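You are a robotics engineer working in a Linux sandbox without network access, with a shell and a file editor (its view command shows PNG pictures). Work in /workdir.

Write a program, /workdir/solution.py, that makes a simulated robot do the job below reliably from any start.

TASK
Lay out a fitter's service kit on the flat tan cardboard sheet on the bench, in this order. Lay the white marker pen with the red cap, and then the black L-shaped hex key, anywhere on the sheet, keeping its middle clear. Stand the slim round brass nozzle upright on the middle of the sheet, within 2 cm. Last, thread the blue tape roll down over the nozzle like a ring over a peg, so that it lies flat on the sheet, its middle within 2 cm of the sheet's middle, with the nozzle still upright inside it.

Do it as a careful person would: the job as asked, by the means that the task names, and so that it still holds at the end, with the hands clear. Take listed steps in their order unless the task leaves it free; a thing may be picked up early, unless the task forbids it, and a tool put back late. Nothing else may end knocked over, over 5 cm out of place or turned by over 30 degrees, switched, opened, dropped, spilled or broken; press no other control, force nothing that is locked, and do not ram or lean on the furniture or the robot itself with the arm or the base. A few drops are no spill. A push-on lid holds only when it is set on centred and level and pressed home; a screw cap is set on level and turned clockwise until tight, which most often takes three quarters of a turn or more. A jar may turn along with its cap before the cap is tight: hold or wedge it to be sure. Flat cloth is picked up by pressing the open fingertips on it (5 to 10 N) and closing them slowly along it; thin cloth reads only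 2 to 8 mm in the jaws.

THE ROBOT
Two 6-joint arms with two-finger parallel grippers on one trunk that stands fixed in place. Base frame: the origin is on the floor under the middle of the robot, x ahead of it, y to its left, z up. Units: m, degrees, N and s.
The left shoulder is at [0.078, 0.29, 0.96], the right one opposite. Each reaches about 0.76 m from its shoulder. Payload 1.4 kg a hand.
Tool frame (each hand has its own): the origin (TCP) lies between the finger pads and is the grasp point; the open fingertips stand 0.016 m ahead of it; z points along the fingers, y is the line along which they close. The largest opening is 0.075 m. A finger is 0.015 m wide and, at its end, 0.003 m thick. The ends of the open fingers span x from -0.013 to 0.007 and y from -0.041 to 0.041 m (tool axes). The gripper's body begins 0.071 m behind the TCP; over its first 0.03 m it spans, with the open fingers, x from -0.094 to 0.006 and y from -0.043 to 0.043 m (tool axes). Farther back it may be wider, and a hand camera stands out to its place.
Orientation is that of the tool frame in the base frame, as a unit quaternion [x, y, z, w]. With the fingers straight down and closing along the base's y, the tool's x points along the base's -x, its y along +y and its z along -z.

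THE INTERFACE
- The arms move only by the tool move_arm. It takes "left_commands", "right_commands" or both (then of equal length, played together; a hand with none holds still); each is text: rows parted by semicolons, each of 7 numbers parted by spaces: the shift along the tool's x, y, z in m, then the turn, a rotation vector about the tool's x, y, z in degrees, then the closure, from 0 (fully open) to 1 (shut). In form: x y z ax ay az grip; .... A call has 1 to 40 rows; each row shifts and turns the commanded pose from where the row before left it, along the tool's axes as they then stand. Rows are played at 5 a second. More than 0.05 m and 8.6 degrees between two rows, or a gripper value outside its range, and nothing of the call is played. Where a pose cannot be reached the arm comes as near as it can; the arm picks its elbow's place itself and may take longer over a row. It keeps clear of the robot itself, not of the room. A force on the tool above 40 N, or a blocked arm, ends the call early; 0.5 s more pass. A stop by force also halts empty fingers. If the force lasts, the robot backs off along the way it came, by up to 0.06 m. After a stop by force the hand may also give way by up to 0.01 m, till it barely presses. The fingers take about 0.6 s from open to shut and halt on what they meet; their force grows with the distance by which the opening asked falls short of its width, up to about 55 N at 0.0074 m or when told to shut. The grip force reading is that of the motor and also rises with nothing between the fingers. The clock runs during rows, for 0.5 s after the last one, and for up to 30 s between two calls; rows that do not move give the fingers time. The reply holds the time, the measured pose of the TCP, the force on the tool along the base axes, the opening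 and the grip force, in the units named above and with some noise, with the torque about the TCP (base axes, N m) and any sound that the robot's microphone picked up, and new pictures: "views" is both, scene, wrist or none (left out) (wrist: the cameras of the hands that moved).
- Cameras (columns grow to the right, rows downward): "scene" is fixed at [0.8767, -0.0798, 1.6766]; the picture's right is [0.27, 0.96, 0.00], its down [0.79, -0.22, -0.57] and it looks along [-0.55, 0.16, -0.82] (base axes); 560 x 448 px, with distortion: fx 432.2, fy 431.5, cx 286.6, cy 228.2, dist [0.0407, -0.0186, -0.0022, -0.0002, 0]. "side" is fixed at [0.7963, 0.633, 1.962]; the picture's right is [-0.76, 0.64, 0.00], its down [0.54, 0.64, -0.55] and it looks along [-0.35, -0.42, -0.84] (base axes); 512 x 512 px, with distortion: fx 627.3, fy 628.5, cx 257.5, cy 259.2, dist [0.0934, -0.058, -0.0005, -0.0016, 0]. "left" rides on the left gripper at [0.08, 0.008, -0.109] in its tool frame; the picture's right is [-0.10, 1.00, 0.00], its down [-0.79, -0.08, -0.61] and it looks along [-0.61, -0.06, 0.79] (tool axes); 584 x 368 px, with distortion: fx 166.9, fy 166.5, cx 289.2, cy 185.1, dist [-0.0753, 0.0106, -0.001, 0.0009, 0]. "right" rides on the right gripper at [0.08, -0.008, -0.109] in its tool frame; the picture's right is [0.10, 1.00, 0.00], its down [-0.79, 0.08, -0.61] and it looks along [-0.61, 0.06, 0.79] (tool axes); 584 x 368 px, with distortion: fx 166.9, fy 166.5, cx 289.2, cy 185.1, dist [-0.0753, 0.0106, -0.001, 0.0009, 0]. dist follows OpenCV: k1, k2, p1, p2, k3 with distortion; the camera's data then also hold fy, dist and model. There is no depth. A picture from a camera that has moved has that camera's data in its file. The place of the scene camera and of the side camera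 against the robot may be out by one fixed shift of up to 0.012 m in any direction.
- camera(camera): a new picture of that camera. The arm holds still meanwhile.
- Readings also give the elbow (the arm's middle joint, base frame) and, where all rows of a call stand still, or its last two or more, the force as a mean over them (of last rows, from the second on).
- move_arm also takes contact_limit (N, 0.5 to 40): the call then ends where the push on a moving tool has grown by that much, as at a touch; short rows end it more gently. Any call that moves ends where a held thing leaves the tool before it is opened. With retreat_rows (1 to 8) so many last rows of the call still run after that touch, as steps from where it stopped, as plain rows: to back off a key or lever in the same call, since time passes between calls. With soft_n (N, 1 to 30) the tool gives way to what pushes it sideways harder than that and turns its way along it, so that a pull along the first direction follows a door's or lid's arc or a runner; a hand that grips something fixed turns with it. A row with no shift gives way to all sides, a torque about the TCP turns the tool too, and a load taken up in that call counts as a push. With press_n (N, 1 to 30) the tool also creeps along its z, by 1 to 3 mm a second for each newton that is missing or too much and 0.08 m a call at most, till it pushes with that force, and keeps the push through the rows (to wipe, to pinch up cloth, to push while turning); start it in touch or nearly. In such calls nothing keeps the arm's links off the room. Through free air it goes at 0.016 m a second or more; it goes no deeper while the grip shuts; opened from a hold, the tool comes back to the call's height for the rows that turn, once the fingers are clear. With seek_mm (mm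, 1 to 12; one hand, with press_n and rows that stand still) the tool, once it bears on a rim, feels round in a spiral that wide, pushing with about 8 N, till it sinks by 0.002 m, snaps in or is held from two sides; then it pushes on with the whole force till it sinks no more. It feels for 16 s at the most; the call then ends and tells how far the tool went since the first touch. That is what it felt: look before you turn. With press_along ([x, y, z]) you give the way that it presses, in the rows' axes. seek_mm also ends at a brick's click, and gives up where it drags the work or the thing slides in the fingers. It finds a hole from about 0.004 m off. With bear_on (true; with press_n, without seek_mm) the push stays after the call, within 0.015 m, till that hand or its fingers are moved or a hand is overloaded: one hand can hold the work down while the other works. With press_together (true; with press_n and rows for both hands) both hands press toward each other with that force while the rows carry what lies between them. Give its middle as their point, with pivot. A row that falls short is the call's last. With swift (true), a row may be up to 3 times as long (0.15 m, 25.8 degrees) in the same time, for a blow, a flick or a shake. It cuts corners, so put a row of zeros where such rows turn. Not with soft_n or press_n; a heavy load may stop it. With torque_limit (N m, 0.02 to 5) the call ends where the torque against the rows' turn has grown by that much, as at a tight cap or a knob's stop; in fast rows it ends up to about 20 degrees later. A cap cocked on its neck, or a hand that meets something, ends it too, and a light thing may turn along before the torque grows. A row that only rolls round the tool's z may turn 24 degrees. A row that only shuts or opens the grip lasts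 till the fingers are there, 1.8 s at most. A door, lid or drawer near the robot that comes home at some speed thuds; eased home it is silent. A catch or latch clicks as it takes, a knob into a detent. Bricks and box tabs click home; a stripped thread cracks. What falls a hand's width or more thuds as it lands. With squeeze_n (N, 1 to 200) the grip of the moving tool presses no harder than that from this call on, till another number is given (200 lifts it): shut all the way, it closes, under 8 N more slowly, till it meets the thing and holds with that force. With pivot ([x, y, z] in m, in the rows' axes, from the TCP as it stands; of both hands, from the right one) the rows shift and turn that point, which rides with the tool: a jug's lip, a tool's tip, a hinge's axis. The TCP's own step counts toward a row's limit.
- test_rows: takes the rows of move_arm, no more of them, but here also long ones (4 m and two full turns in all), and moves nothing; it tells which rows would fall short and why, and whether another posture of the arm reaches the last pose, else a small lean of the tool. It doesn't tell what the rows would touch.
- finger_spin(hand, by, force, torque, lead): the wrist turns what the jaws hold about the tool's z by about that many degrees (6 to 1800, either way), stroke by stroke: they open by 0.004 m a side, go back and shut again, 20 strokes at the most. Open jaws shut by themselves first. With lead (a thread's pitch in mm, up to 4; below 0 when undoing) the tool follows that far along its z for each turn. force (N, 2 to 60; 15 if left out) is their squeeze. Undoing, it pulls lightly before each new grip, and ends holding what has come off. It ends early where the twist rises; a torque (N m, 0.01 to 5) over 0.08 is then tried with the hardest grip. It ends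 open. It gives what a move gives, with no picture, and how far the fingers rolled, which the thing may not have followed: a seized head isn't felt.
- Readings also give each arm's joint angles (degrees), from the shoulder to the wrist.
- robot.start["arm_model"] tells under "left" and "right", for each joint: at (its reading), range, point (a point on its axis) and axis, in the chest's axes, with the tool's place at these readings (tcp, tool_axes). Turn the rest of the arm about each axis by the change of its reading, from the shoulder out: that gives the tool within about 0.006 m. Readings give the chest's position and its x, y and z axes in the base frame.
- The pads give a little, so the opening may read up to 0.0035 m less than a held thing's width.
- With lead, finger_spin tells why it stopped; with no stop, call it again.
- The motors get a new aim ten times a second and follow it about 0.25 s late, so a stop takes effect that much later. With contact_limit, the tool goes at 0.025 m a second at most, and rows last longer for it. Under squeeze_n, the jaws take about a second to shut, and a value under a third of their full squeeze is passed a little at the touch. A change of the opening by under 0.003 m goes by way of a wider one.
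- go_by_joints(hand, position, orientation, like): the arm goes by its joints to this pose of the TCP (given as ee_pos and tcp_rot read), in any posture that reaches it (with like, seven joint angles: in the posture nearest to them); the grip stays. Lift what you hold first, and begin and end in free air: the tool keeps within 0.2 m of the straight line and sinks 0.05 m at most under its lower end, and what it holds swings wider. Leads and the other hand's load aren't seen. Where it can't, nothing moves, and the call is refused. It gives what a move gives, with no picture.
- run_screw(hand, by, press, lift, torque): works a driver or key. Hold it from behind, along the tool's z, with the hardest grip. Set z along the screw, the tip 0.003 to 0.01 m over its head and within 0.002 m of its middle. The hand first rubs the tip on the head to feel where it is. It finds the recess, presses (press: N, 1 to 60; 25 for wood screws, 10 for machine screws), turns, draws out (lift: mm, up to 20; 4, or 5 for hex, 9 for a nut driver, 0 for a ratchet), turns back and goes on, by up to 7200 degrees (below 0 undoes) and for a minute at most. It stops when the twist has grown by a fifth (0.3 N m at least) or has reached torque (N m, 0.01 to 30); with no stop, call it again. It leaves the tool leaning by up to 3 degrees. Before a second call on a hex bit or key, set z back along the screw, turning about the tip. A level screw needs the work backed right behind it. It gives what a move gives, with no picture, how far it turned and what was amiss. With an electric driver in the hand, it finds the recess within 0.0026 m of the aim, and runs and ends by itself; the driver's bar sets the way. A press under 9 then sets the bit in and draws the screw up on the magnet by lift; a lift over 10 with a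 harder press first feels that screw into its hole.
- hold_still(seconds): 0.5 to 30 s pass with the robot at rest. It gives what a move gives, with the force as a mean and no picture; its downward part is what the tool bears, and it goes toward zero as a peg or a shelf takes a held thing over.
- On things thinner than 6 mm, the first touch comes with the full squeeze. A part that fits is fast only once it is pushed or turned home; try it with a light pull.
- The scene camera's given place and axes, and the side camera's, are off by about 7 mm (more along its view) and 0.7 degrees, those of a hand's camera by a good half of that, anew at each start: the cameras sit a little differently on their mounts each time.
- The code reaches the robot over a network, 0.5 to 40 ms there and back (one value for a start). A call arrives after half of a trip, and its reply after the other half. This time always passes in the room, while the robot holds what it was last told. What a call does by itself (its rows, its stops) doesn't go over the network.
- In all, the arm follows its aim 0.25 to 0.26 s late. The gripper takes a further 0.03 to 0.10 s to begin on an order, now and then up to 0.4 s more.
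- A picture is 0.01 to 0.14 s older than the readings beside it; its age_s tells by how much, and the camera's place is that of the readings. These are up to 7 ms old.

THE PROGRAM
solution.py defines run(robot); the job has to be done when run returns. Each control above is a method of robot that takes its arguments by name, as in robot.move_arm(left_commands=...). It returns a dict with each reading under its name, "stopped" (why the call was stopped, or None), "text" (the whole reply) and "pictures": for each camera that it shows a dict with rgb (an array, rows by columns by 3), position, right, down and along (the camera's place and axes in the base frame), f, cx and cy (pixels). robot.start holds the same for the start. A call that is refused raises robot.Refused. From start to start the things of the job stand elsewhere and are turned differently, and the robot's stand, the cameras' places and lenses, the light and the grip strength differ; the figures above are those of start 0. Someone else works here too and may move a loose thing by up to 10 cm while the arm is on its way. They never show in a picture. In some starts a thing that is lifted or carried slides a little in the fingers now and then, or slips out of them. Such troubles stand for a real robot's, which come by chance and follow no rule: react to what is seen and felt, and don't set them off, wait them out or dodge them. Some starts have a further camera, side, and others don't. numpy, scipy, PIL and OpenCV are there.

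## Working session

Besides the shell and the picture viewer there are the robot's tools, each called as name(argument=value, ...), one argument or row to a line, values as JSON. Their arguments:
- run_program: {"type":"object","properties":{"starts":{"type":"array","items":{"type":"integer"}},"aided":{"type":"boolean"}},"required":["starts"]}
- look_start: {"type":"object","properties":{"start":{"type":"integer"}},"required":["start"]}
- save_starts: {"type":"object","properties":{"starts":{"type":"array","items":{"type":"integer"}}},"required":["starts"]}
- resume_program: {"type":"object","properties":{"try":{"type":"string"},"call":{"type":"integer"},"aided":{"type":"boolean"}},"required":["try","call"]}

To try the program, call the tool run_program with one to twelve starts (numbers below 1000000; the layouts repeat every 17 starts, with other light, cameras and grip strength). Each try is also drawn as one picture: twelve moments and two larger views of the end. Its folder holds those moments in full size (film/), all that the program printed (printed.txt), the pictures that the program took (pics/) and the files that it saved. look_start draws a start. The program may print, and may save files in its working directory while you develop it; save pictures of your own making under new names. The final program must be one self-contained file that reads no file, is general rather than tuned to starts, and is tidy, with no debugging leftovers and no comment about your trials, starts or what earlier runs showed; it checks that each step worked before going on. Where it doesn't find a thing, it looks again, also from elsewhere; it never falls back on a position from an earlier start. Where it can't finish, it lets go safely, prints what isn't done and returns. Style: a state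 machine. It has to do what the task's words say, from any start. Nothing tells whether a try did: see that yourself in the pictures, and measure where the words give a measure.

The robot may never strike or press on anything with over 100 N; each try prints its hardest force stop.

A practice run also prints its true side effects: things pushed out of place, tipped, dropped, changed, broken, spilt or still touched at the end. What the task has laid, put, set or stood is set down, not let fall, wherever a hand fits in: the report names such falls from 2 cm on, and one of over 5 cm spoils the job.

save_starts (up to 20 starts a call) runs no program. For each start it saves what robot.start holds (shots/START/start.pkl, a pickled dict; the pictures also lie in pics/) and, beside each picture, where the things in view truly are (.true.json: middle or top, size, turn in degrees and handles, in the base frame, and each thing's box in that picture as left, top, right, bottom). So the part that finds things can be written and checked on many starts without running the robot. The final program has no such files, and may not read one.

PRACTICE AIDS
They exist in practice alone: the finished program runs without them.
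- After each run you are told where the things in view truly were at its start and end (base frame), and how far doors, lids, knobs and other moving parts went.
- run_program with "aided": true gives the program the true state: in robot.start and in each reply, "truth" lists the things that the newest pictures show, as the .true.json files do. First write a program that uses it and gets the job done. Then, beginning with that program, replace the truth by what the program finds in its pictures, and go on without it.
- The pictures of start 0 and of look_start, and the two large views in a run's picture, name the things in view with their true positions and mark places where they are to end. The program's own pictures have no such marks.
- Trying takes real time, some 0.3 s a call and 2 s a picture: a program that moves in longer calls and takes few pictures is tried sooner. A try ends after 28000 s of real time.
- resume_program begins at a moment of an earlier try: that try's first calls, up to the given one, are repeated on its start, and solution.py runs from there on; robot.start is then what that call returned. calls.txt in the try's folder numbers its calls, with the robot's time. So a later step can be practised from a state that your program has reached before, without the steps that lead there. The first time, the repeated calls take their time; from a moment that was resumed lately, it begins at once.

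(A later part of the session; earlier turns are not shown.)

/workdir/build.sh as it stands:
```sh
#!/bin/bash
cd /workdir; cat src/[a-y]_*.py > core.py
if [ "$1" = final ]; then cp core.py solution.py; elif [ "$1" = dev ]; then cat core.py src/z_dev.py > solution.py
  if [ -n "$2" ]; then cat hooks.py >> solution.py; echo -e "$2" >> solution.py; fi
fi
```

```bash
cd /workdir && cat src/d_calib.py src/e_find.py; cat src/z_dev.py
```

```text
# ------------------------------------------------------------- calibration

class Calibration:
    """A Kalman filter over the sheet's pose and the errors of the arms and the cameras.

    Each camera has a shift and a turn. A hand's has in addition the arm's joint
    offsets, each joint's sag under weight, and a shift on its mount.
    """

    FIXED_DOUBT = np.r_[[0.012] * 3, radians([0.7] * 3)]
    HAND_DOUBT = np.r_[[0.006] * 3, radians([0.4] * 3), radians([0.7, 1, 1, 2.5, 2.5, 2.5]),
                       [0.01] * 6, [0.001] * 3]
    USUAL_SAG = [0, 0.06, 0, 0.005, 0.03, 0]  # per m of the hand's level lever about the joint
    VIEW_DOUBT = {True: np.r_[[0.001] * 3, radians([0.15] * 3)], False: np.r_[[0.0003] * 3, radians([0.02] * 3)]}
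    SHIFT, TURN, OFFSET, SAG, MOUNT = np.s_[:3], np.s_[3:6], np.s_[6:12], np.s_[12:18], np.s_[18:]
    CORNERS = np.c_[np.array([(-1, -1), (1, -1), (1, 1), (-1, 1)]) * SHEET_HALF, np.zeros(4)]

    def __init__(self, chains, fixed_cameras):
        self.chains = chains
        self.mounts = {}
        self.sheet_found = False
        blocks = {name: np.diag(self.FIXED_DOUBT ** 2) for name in fixed_cameras}
        for side, chain in chains.items():
            # The offsets turn the hand, but hardly displace it in its usual posture.
            spread = np.diag(self.HAND_DOUBT)
            jacobian = chain.forward(chain.working)[1][:3]
            spread[self.SHIFT] -= jacobian @ spread[self.OFFSET] - (jacobian * jacobian[2]) @ spread[self.SAG]
            blocks[side] = spread @ spread.T
        self.covariance = block_diag(np.eye(3), *blocks.values())
        self.state = np.zeros(len(self.covariance))
        ends = 3 + np.cumsum([len(block) for block in blocks.values()])
        self.slots = {name: np.s_[end - len(block):end] for (name, block), end in zip(blocks.items(), ends)}
        for side in chains:
            self.state[self.slots[side]][self.SAG] = self.USUAL_SAG
        heights = [slot.start + 2 for slot in self.slots.values()]
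        self.state[heights] = -BENCH_HEIGHT
        self.covariance[np.ix_(heights, heights)] += BENCH_HEIGHT_DOUBT ** 2

    @property
    def sheet(self):
        """The middle of the sheet's upper face; y runs along its length."""
        x, y, yaw = self.state[:3]
        return level(x, y, SHEET_TOP, yaw)

    def joint_errors(self, side, angles):
        errors = self.state[self.slots[side]]
        return errors[self.OFFSET] - errors[self.SAG] * self.chains[side].forward(angles)[1][..., 2, :]

    def tool(self, side, angles):
        """Where the tool truly is when the joints read these angles."""
        shift = self.state[self.slots[side]][self.SHIFT]
        return pose(shift) @ self.chains[side].forward(angles + self.joint_errors(side, angles))[0]

    def angles(self, side, tools):
        """What the joints must read for a stack of true tool poses, and the room left to them."""
        shift = self.state[self.slots[side]][self.SHIFT]
        angles, solved = self.chains[side].inverse(pose(-shift) @ np.asarray(tools))
        angles -= self.joint_errors(side, angles)
        return angles, np.where(solved, self.chains[side].room(angles), -1)

    def camera(self, view, angles):
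        """The camera's pose, the point that its errors turn it about, and how they follow from the state."""
        slot = self.slots[view.name]
        errors = self.state[slot]
        effect = np.zeros((6, len(self.state)))
        if view.name not in self.chains:
            effect[:, slot] = np.eye(6)
            frame = nudged(view.given, errors, view.given[:3, 3])
            return frame, frame[:3, 3], effect
        tool = self.tool(view.name, angles)
        jacobian = self.chains[view.name].forward(angles + self.joint_errors(view.name, angles))[1]
        own = effect[:, slot]
        own[:3, self.SHIFT] = np.eye(3)
        own[3:, self.TURN] = own[:3, self.MOUNT] = tool[:3, :3]
        own[:, self.OFFSET], own[:, self.SAG] = jacobian, -jacobian * jacobian[2]
        return tool @ pose(errors[self.MOUNT], errors[self.TURN]) @ self.mounts[view.name], tool[:3, 3], effect

    def loosen_sheet(self, by):
        self.covariance[:3, :3] += np.diag([by, by, by / 0.15]) ** 2

    def observe(self, view, angles=None):
        """Learn from the sheet's edges in this picture and set its camera's pose. Was the sheet seen?"""
        view.frame = self.camera(view, angles)[0]
        count, labels, stats, _ = cv2.connectedComponentsWithStats(view.tan)
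        patches = {label: view.on_plane(np.argwhere(labels == label)[::5, ::-1], SHEET_TOP)
                   for label in range(1, count) if stats[label, cv2.CC_STAT_AREA] > 250}
        self.loosen_sheet(0.0003)
        seen = self.sheet_found and self.match(view, angles, labels, patches, least_sides=2)
        if not seen:
            seen = self.find_anew(view, angles, labels, patches)
        self.sheet_found |= seen
        view.frame = self.camera(view, angles)[0]
        return seen

    def find_anew(self, view, angles, labels, patches):
        """Try each patch of cardboard that has about the sheet's size."""
        state, covariance = self.state.copy(), self.covariance.copy()
        for points in patches.values():
            middle, sides, degrees = cv2.minAreaRect(points[:, :2].astype(np.float32))
            if np.all(abs(np.sort(sides) / (2 * SHEET_HALF) - 1) < 0.25):
                yaw = radians(degrees + 90 * (sides[0] > sides[1]))
                self.state[:3] = *middle, (yaw + np.pi / 2) % np.pi - np.pi / 2
                self.loosen_sheet(0.1)
                if self.match(view, angles, labels, patches, least_sides=3):
                    return True
                self.state, self.covariance = state.copy(), covariance.copy()
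        return False

    def match(self, view, angles, labels, patches, least_sides):
        """Fit the sheet's outline to the picture, and keep the result if it is believable."""
        on_sheet = [label for label, points in patches.items()
                    if np.mean((abs(apply(inv(self.sheet), points)[:, :2]) < SHEET_HALF + 0.02).all(1)) > 0.5]
        rays = edge_rays(view, np.isin(labels, on_sheet))
        if len(rays) < 40:
            return False
        frame, centre, effect = self.camera(view, angles)
        effect = np.vstack([effect, np.eye(3, len(self.state))])
        prior = effect @ self.covariance @ effect.T
        prior[:6, :6] += np.diag(self.VIEW_DOUBT[view.name in self.chains] ** 2)
        root = np.linalg.cholesky(prior)

        def outside(scaled):
            """How many pixels each edge point lies outside each of the four sides."""
            change = root @ scaled
            camera = nudged(frame, change[:6], centre)
            x, y, yaw = self.state[:3] + change[6:]
            corners = apply(inv(camera) @ level(x, y, SHEET_TOP * 0.75, yaw), self.CORNERS)
            return rays @ unit(np.cross(np.roll(corners, -1, 0), corners)).T * -view.focal[0]

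        scaled = np.zeros(9)
        for tolerance in (8, 4, 2, 1, 0.6):
            misses = outside(scaled)
            side = misses.argmax(1)
            trust = np.sqrt(250 / max(len(rays), 150)) / (1 + (misses.max(1) / tolerance) ** 2) * (0.6 / tolerance) ** 0.5
            fit = least_squares(lambda at: np.r_[outside(at)[np.arange(len(side)), side] * trust, at],
                                scaled, method="lm", max_nfev=60)
            scaled = fit.x
        close = abs(outside(scaled).max(1)) < 1
        if close.mean() < 0.6 or (np.bincount(side[close]) >= 8).sum() < least_sides or scaled @ scaled > 50:
            return False
        posterior = root @ inv(fit.jac.T @ fit.jac) @ root.T
        gain = self.covariance @ effect.T @ inv(prior)
        self.state = self.state + gain @ root @ scaled
        self.covariance = self.covariance - gain @ (prior - posterior) @ gain.T
        return True


# ---------------------------------------------------------- finding things

@dataclass
class Sighting:
    frame: np.ndarray
    likeness: float
    visible: float
    view: View

    @property
    def weight(self):
        """How much it counts: more if it fits well, is in plain view and is seen from close by."""
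        return (self.likeness - 0.6) * self.visible * np.sqrt(0.002 / self.view.pixel_size(self.frame[:3, 3]))


class Finder:
    """Looks for one thing in one picture."""

    def __init__(self, world, thing, view):
        self.world, self.thing, self.view = world, thing, view
        self.valid = ~view.hand
        depth = distance(view.frame, world.places[thing]) + 0.01 if thing in world.places else np.inf
        for other, frame in world.places.items():
            if other is not thing:
                balls = other.balls_at(frame)
                self.valid &= ~view.covered_by(balls[norm(balls[:, :3] - view.frame[:3, 3], axis=1) < depth])
        self.evidence = getattr(view, thing.colour) * self.valid
        self.spread = cv2.GaussianBlur(cv2.dilate(self.evidence, disc(1)), (0, 0), 1.5)

    def fit(self, frame_of, doubt):
        thing, view = self.thing, self.view
        frame, likeness, visible = fit_silhouette(view, self.evidence, self.valid, thing.parts, thing.holes, frame_of, doubt)
        probes = apply(frame, thing.probes)
        in_view = view.sample(self.valid, probes)
        lacking = np.mean(in_view & (view.sample(self.spread, probes) < 0.04))
        return Sighting(frame, likeness * ramp(lacking, 0.8, 0.2), min(visible, in_view.mean()), view)

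    def fit_resting(self, start):
        """Fit the place and heading of the thing, which rests about in this pose."""
        return self.fit(lambda change: nudged(start, np.r_[change[:2], 0, 0, 0, change[2]], start[:3, 3]), (0.02, 0.02, 0.4))

    def fit_hanging(self, start):
        """Fit the height of the thing, which is held about in this pose. Only the ring shows how it leans."""
        lean = 0.1 if self.thing is TAPE else 0.002
        return self.fit(lambda change: nudged(start, np.r_[change, 0], start[:3, 3]), (0.0007, 0.0007, 0.01, lean, lean))

    def sightings(self, starts):
        return [self.fit_resting(start) for start in starts if self.can_see(start[:3, 3])]

    def can_see(self, point):
        """Is the point on the open bench, near enough, and neither seen edgewise nor from the corner of the eye?"""
        view = self.view
        return (np.all((point[:2] > WORK_AREA[0]) & (point[:2] < WORK_AREA[1])) and view.faces(point, 0.45)
                and view.pixel_size(point) < 0.004 and unit(view.frame[:3, 3] - point)[2] > 0.3
                and self.world.clutter.clearance(point[None])[0] > -0.03)

    def stands_alone(self, frame):
        """Is its colour mostly absent round it? This tells the kit from the stock in the trays."""
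        thing, view = self.thing, self.view
        ring = np.vstack([circle(frame[:3, 3], (0, 0, 1), thing.radius + gap, 48) for gap in (0.01, 0.017, 0.024, 0.031)])
        outline = cv2.convexHull(view.project(apply(frame, np.vstack(thing.parts))).astype(np.float32))
        beyond = np.array([cv2.pointPolygonTest(outline, pixel, True) < -2 for pixel in view.project(ring)])
        if self.world.clutter.clearance(frame[None, :3, 3]) > 0:
            beyond &= self.world.clutter.clearance(ring) > 0.01
        return np.mean(view.sample(self.evidence, ring) * beyond) < 0.1

    def is_borne(self, frame):
        """Does it lie on the ground, or else touch the tape roll?"""
        if not self.thing.is_perched(frame):
            return True
        ring = self.world.places.get(TAPE)
        return ring is not None and abs(gaps(self.thing.balls_at(frame), TAPE.balls_at(ring)).min()) < 0.008

    def guesses(self):
        """The likeliest rough poses of the thing, from the patches of its colour."""
        thing, view = self.thing, self.view
        _, _, stats, middles = cv2.connectedComponentsWithStats((self.spread > 0.22).astype(np.uint8))
        patches = list(zip(middles, view.on_plane(middles, thing.rests[0][2, 3]), stats[:, cv2.CC_STAT_AREA]))[1:]
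        patches = [(middle, self.world.ground(spot)) for middle, spot, area in patches
                   if 1.5e-4 < area * view.pixel_size(spot) ** 2 < 0.1 and self.can_see(spot)]
        found = []
        for rest in (*thing.rests, *thing.perches):
            yaws, shifts = range(0, 360, 5), (-0.006, 0, 0.006)
            if thing.is_round(rest):
                yaws, shifts = [0], np.linspace(-0.7, 0.7, 15) * thing.radius
            turned = np.array([level(0, 0, 0, radians(yaw)) @ rest for yaw in yaws])
            shifted = np.array([level(x, y) for x, y in product(shifts, repeat=2)])
            anchors = apply(turned, [thing.anchor])[:, 0]
            for middle, base in patches:
                frames = turned.copy()
                frames[:, :3, 3] += view.on_plane([middle], base + anchors[:, 2:]) - anchors
                frames = (shifted[:, None] @ frames).reshape(-1, 4, 4)
                cover = view.sample(self.spread, apply(frames, thing.probes)).mean(1)
                frame = frames[cover.argmax()]
                if cover.max() > 0.35 and self.is_borne(frame) and self.stands_alone(frame):
                    found.append((cover.max(), frame))
                    if thing is NOZZLE and not thing.is_round(rest):
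                        found.append((cover.max(), nudged(frame, np.r_[0, 0, 0, 0, 0, np.pi], frame[:3, 3])))
        return [frame for _, frame in sorted(found, key=lambda pair: -pair[0])[:6]]


class Clutter:
    """The room behind the sheet that no picture has shown to be empty."""

    CELL, LAYERS = 0.01, 13

    def __init__(self):
        self.origin = np.r_[WORK_AREA[0], 0]
        shape = *np.rint(np.ptp(WORK_AREA, axis=0) / self.CELL).astype(int), self.LAYERS
        self.cells = self.origin + self.CELL * np.moveaxis(np.indices(shape), 0, -1)
        self.solid = np.zeros(shape, bool)
        self.distances = np.ones(shape)

    def carve(self, views, sheet):
        """Whatever lies between a camera and the bare bench or the sheet is empty."""
        self.solid = self.cells[..., 0] > sheet[0, 3] + 0.04
        for view in views:
            known = view.bare | view.tan * (view.draw([Calibration.CORNERS], sheet, (0, 0), view.size) > 0.5)
            _, labels, stats, _ = cv2.connectedComponentsWithStats(known)
            known = known * (stats[labels, cv2.CC_STAT_AREA] > 1500)
            known = cv2.dilate(cv2.morphologyEx(known, cv2.MORPH_CLOSE, disc(4)), disc(2)) * ~view.hand
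            steep = unit(view.frame[:3, 3] - self.cells)[..., 2] > 0.55
            self.solid &= ~(steep & (view.sample(known, self.cells) > 0))
        self.measure()

    def leave_out(self, balls):
        """The things of the kit are no clutter."""
        distances, nearest = cKDTree(balls[:, :3]).query(self.cells)
        self.solid &= distances > balls[nearest, 3] + 0.012
        self.measure()

    def measure(self):
        """Drop what is too thin or stands on nothing, and find the distances to the rest."""
        self.solid = ndimage.binary_opening(self.solid, np.ones((5, 5, 1)))
        self.solid &= ndimage.binary_dilation(self.solid[..., :1], np.ones((3, 3, 1)))
        if self.solid.any():
            solid = np.pad(self.solid, ((0, 0), (0, 0), (0, 12)))
            self.distances = self.CELL * np.where(solid, 0.5 - ndimage.distance_transform_edt(solid),
                                                  ndimage.distance_transform_edt(~solid) - 0.5)

    def clearance(self, points):
        """How far the points are from the clutter; below zero within it."""
        indices = np.moveaxis((points - self.origin) / self.CELL, -1, 0)
        return ndimage.map_coordinates(self.distances, indices, order=1, mode="nearest")


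class World:
    """All that is known of the bench, kept up to date from the robot's replies."""

    def __init__(self, start):
        self.chains = {side: Chain(start, side) for side in SIDES}
        self.fixed_cameras = [name for name in start["pictures"] if name not in SIDES]
        self.calibration = Calibration(self.chains, self.fixed_cameras)
        self.clutter = Clutter()
        self.readings = dict(start)
        self.places = {}
        self.bench = None
        self.failed_poses = []
        self.mount_likeness = dict.fromkeys(SIDES, 0.0)

    @property
    def sheet(self):
        return self.calibration.sheet

    def angles(self, side):
        return radians(self.readings[f"{side}_joint angles"])[self.chains[side].joints] if side in SIDES else None

    def tool(self, side):
        return self.calibration.tool(side, self.angles(side))

    def gap(self, side):
        return self.readings[f"{side}_finger_gap"]

    def ground(self, point):
        """The height of what lies under the point: the sheet or the bench."""
        return SHEET_TOP * np.all(abs(apply(inv(self.sheet), [point])[0, :2]) < SHEET_HALF)

    def off_bench(self, points):
        """How far the points lie outside the stretch of bench on which things have been seen to lie."""
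        return (points[:, :2] @ self.bench.equations[:, :2].T + self.bench.equations[:, 2]).max(1)

    def see(self, pictures):
        """Calibrated views of pictures that were taken with the arms where they are now."""
        riding = {thing: inv(self.sheet) @ frame for thing, frame in self.places.items() if self.ground(frame[:3, 3])}
        views = [View(name, pictures[name]) for name in sorted(pictures, key=lambda name: name in SIDES)]
        for view in views:
            if view.name in SIDES:
                self.check_mount(view)
            self.calibration.observe(view, self.angles(view.name))
        for view in views:
            view.frame = self.calibration.camera(view, self.angles(view.name))[0]
            self.mask_hands(view)
        self.places.update({thing: self.sheet @ frame for thing, frame in riding.items()})
        return views

    def check_mount(self, view):
        side = view.name
        tool = raised(self.chains[side].forward(self.angles(side))[0], -BENCH_HEIGHT)
        self.calibration.mounts.setdefault(side, inv(tool) @ view.frame)
        if self.mount_likeness[side] < 0.993 and self.gap(side) > 0.07:
            mount, likeness = measure_mount(view, tool, self.gap(side))
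            if likeness > max(0.9, self.mount_likeness[side] + 0.003):
                self.calibration.mounts[side], self.mount_likeness[side] = mount, likeness

    def mask_hands(self, view):
        for side in SIDES:
            tool = self.tool(side)
            parts = [part for part in finger_parts(self.gap(side)) + HAND_BODY if view.faces(apply(tool, part))]
            view.hand |= cv2.dilate(view.draw(parts, tool, (0, 0), view.size), disc(1)) > 0.1

    def map_out(self, views):
        """From the first look round: the clutter, the things and the stretch of bench that bears them."""
        self.clutter.carve(views, self.sheet)
        self.locate(views)
        for thing, frame in self.places.items():
            self.clutter.leave_out(thing.balls_at(frame))
        borne = [*apply(self.sheet, 0.6 * Calibration.CORNERS), *(frame[:3, 3] for frame in self.places.values())]
        self.bench = ConvexHull(np.array(borne)[:, :2])

    def locate(self, views, but=None):
        """Update the things' places, the largest first. Returns those that were seen."""
        seen = []
        for thing in (TAPE, MARKER, NOZZLE, KEY):
            sighting = None if thing is but else self.sight(thing, views)
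            if sighting is not None:
                self.places[thing] = sighting.frame
                seen.append(thing)
        return seen

    def sight(self, thing, views):
        """The sighting on which the pictures agree best, or None."""
        finders = [Finder(self, thing, view) for view in views]
        expected = [self.places[thing]] if thing in self.places else []
        fits = [fit for finder in finders for fit in finder.sightings(expected) if fit.visible > 0.55]
        plain = [fit.likeness for fit in fits if fit.visible > 0.9]
        # It is sought elsewhere only if its old place is in plain view. A fallen nozzle can look like a standing one.
        if not expected or (plain and (max(plain) < 0.93 or thing is NOZZLE)):
            fits += [fit for finder in finders for fit in finder.sightings(finder.guesses()) if fit.visible > 0.75]
        fits = [fit for fit in fits if fit.likeness > thing.likeness]

        def agreeing(fit):
            return [other for other in fits if thing.apart(other.frame, fit.frame) < 0.015]

        def support(fit):
            """A new place needs more votes than the old one."""
            group = agreeing(fit)
            votes = sum(max((other.weight for other in group if other.view is view), default=0) for view in views)
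            if expected and thing.apart(fit.frame, *expected) < 0.015:
                return votes + 0.08
            outlying = ramp(self.off_bench(fit.frame[None, :3, 3])[0], 0.03, 0.12) if self.bench else 0
            return votes - 0.1 * outlying

        best = max(fits, key=support, default=None)
        if best is None or support(best) < 0.2:
            return None
        return max(agreeing(best), key=lambda fit: fit.weight)

    def in_grip(self, thing, view):
        """The held thing's pose: as it was thought to be, unless the hand's camera shows that it has slid."""
        finder, frame = Finder(self, thing, view), self.places[thing]
        unmoved = finder.fit(lambda shift: pose(shift) @ frame, [0.0007] * 3)
        best = max((finder.fit_hanging(raised(frame, -drop)) for drop in (0, 0.01, 0.02, 0.03)),
                   key=lambda fit: fit.likeness)
        sunk = (thing.balls_at(frame) - thing.balls_at(best.frame))[:, 2].max()
        return best.frame if sunk > 0.013 and best.likeness > max(0.85, unmoved.likeness + 0.05) else frame


# ===== development harness (not part of the final program) =====
import pickle as _pickle, time as _time, traceback as _tb
class _Rec:
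    def __init__(s, robot):
        s.r = robot; s.start = robot.start; s.Refused = robot.Refused; s.calls = []; s.state = ''; s.lines = []; s.truth = {}; s.t = 0; s.held = {}
    def log(s, *a):
        s.lines.append(' '.join(str(x) for x in a))
    def __getattr__(s, name):
        def f(**kw):
            o = getattr(s.r, name)(**kw)
            k = dict(o)
            if k.get('pictures'):
                k['pictures'] = {n: {**p, 'rgb': cv2.imencode('.png', p['rgb'])[1]} for n, p in o['pictures'].items()}
                for t in o.get('truth', []) or []:
                    if 'size' in t and t['name'] != 'brass fitting': s.truth[t['name'].split()[-1]] = (t['centre'], t['yaw'], t['tilt'], o.get('time_s'))
            s.t = o.get('time_s', s.t)
            s.calls.append((name, kw, k, s.state)); return o
        return f
def _fr(F):
    return '(%s y%.0f t%.0f)' % (' '.join('%.0f' % v for v in F[:3, 3] * 1000), np.degrees(np.arctan2(F[1, 0], F[0, 0])), np.degrees(np.arccos(np.clip(F[2, 2], -1, 1))))
def _tl(T):
    return '(%s h%.0f t%.0f r%.0f)' % (' '.join('%.0f' % v for v in T[:3, 3] * 1000), np.degrees(heading_of(T)), np.degrees(np.arctan2(-T[2, 0], -T[2, 2])), np.degrees(np.arcsin(T[2, 1])))
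_HOOK = None; _NOSIDE = False
def run(robot, save=True):
    rec = _Rec(robot)
    if _NOSIDE: rec.start = {**rec.start, 'pictures': {k: v for k, v in rec.start['pictures'].items() if k != 'side'}}
    job = Job(rec); rec.job = job
    def wrap(name):
        f = getattr(job, name)
        def g():
            rec.state = name + ':' + (job.thing.name if job.thing else ''); t0 = _time.process_time(); r = None
            try:
                r = f()
                if _HOOK: r = _HOOK(job, name, r) or r
                return r
            except Trouble as e:
                r = 'TROUBLE ' + str(e); raise
            finally:
                w = job.world; th = job.thing; x = ''
                if name in ('survey', 'inspect', 'search'):
                    x = 'sheet' + _fr(w.sheet) + ' '.join(t.name[:3] + _fr(F) for t, F in w.places.items())
                elif name == 'plan' and job.target is not None: x = 'target' + _tl(job.target) + ' open %.3f' % job.grip.opening
                elif name in ('approach', 'release', 'descend', 'recover') and th in w.places: x = 'at' + _fr(w.places[th]) + (' sheet' + _fr(w.sheet)) * (name == 'release')
                elif name in ('grasp', 'set_down', 'carry', 'lift'):
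                    x = 'tool' + _tl(job.arm.tool) + ' off%s gap %.1f' % (((job.arm.tool - job.target)[:3, 3] * 1000).round(), job.arm.gap * 1000) + ' held' + _fr(job.arm.tool @ job.grip.in_hand)
                if name in ('approach', 'release', 'carry', 'grasp', 'recover', 'descend') and rec.truth and th:
                    t = rec.truth.get({'marker pen': 'pen', 'hex key': 'key', 'brass nozzle': 'nozzle', 'tape roll': 'tape'}[th.name])
                    if t:
                        F = level(t[0][0], t[0][1], t[0][2] - 0.76, radians(t[1]))
                        if th is KEY: F = F @ level(0.0115, -0.0105 if t[2] < 90 else 0.0105)
                        x += ' TRUE(%s y%d t%d)' % (' '.join('%.0f' % v for v in F[:3, 3] * 1000), t[1], t[2])
                        if name in ('grasp', 'carry') and job.holding: x += ' INH%s' % ((inv(job.arm.tool) @ F - job.grip.in_hand)[:3, 3] * 1000).round()
                if job.holding: rec.held[len(rec.calls)] = job.grip.in_hand.copy()
                if name == 'plan' and job.detour: x += ' DETOUR'
                if name != 'choose':
                    rec.log('#%d %.0fs cpu%.1f' % (len(rec.calls), rec.t, _time.process_time() - t0), name, th.name[:3] if th else '', job.arm.side[0], x, '->', getattr(r, 'name', r))
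        setattr(job, name, g)
    for st in State:
        if st is not State.DONE: wrap(st.name.lower())
    try:
        job.run()
    except Exception:
        rec.log(_tb.format_exc()); print(_tb.format_exc()[-600:])
    finally:
        if save:
            open('log.txt', 'w').write('\n'.join(rec.lines) + '\n')
            _pickle.dump(rec.held, open('held.pkl', 'wb'))
            _pickle.dump((rec.start, rec.calls), open('log.pkl', 'wb'))
    return rec if not save else None
```

```bash
cd /workdir && ./build.sh dev && export OMP_NUM_THREADS=1 OPENBLAS_NUM_THREADS=1 && nproc && cat t_see.py | head -60 && cat ev.py && (time python t_see.py '009*' '010*') 2>&1 | tail -30
```

```text
1
# replay aided runs: locate at each look, compare with the truth
import glob,os,time
from rp import *
from multiprocessing import Pool
NOSIDE='noside' in sys.argv
def err(th,F,t):
    T=true_frame(t)
    if th is NOZZLE:
        up=F[2,2]>0.7
        return norm(F[:2,3]-T[:2,3])+(0.1 if up!=(t['tilt']<45) else 0)
    return th.apart(F,T)
def one(run):
    out=[]; views=[]; done=False; t0=time.process_time(); E={th:[] for th in KIT}; n=0
    for i,st,vs,w,tr in replay(run,300):
        if i<0: continue
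        if NOSIDE: vs=[v for v in vs if v.name!='side']
        if st.startswith('survey'):
            views+=vs
            if vs[0].name in SIDES: continue
            w.map_out(views); seen=list(w.places); held=None; must=KIT
        else:
            sub=next((th for th in KIT if th.name in st),None); kind=st.split(':')[0]
            if kind in('lift','grasp','descend'): continue
            held=sub if kind in('carry','set_down') else None
            if held: w.places[held]=true_frame(tr[[k for k in NM if NM[k] is held][0]])
            if kind=='release': F=true_frame(tr[[k for k in NM if NM[k] is sub][0]]); w.places[sub]=level(0.003,-0.002)@F
            seen=w.locate(vs,held); must=KIT if kind=='inspect' else [sub] if not held else []
        n+=1
        for k,th in NM.items():
            if th in seen:
                e=err(th,w.places[th],tr[k]); E[th].append(e)
                if e>0.012: out.append('#%d %s WRONG %s %.0f'%(i,st[:12],th.name[:3],e*1000))
            elif th in must: out.append('#%d %s miss %s'%(i,st[:12],th.name[:3]))
    return '%s %.1fs/look med %s %s'%(run,(time.process_time()-t0)/max(n,1),[round(np.median(e)*1000) if e else 0 for e in E.values()],'; '.join(out))
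if __name__=='__main__':
    runs=[os.path.basename(d) for p in sys.argv[1:] for d in sorted(glob.glob('runs/'+p))]
    cv2.setNumThreads(1)
    with Pool(2) as P:
        for r in P.imap(one,runs): print(r[:400],flush=True)
# true in-hand motion and true moves of things, from aided logs
import sys,glob,os
from rp import *
def tool(o,side): return pose(o[side+'_ee_pos'],Rotation.from_quat(o[side+'_tcp_rot']).as_rotvec())
def ev(run):
    s,c=load(run); r=dict(s); last={t['name']:t for t in s.get('truth',[])}; out=[]; ref={}
    for i,(n,kw,o,st) in enumerate(c):
        r.update(o)
        if n=='move_arm': side='left' if 'left_commands' in kw else 'right'
        if o['stopped']: out.append('#%d STOP %s'%(i,o['stopped'][8:60]))
        if not o.get('pictures'): continue
        for t in o.get('truth') or []:
            nm=t['name']
            if 'size' not in t or nm=='brass fitting': continue
            T=tool(r,side); p=apply(inv(T),[t['centre']])[0]
            held=nm in NM and NM[nm].name in st and r[side+'_finger_force']>10 and r[side+'_finger_gap']>0.002
            if held:
                if nm in ref:
                    d=p-ref[nm][0]
                    if norm(d)>0.004 or (nm!='marker pen' and abs(t['tilt']-ref[nm][1])>3): out.append('#%d slide %s %s tilt %d'%(i,nm[:6],(d*1000).round(),t['tilt']))
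                ref[nm]=(p,t['tilt'])
            else:
                if nm in ref: del ref[nm]
                elif nm in last:
                    d=np.subtract(t['centre'],last[nm]['centre'])
                    if norm(d)>0.006: out.append('#%d %s moved %s %s yaw%+d t%d'%(i,st[:12],nm[:6],(d*1000).round(),t['yaw']-last[nm]['yaw'],t['tilt']))
            last[nm]=t
    print(run,'; '.join(out))
for pat in sys.argv[1:]:
    for d in sorted(glob.glob('runs/'+pat)): ev(os.path.basename(d))
009_start10 0.8s/look med [5, 3, 3, 2] 
009_start12 1.0s/look med [5, 2, 2, 3] 
010_start14 0.8s/look med [6, 3, 3, 3] 
010_start23 0.8s/look med [4, 1, 3, 4] 
010_start24 0.8s/look med [4, 2, 3, 3] 
010_start26 0.9s/look med [5, 2, 2, 2] 
010_start32 0.8s/look med [3, 2, 3, 1] 
010_start33 0.8s/look med [3, 2, 2, 1] 

real	1m2.649s
user	1m50.426s
sys	0m0.575s
```

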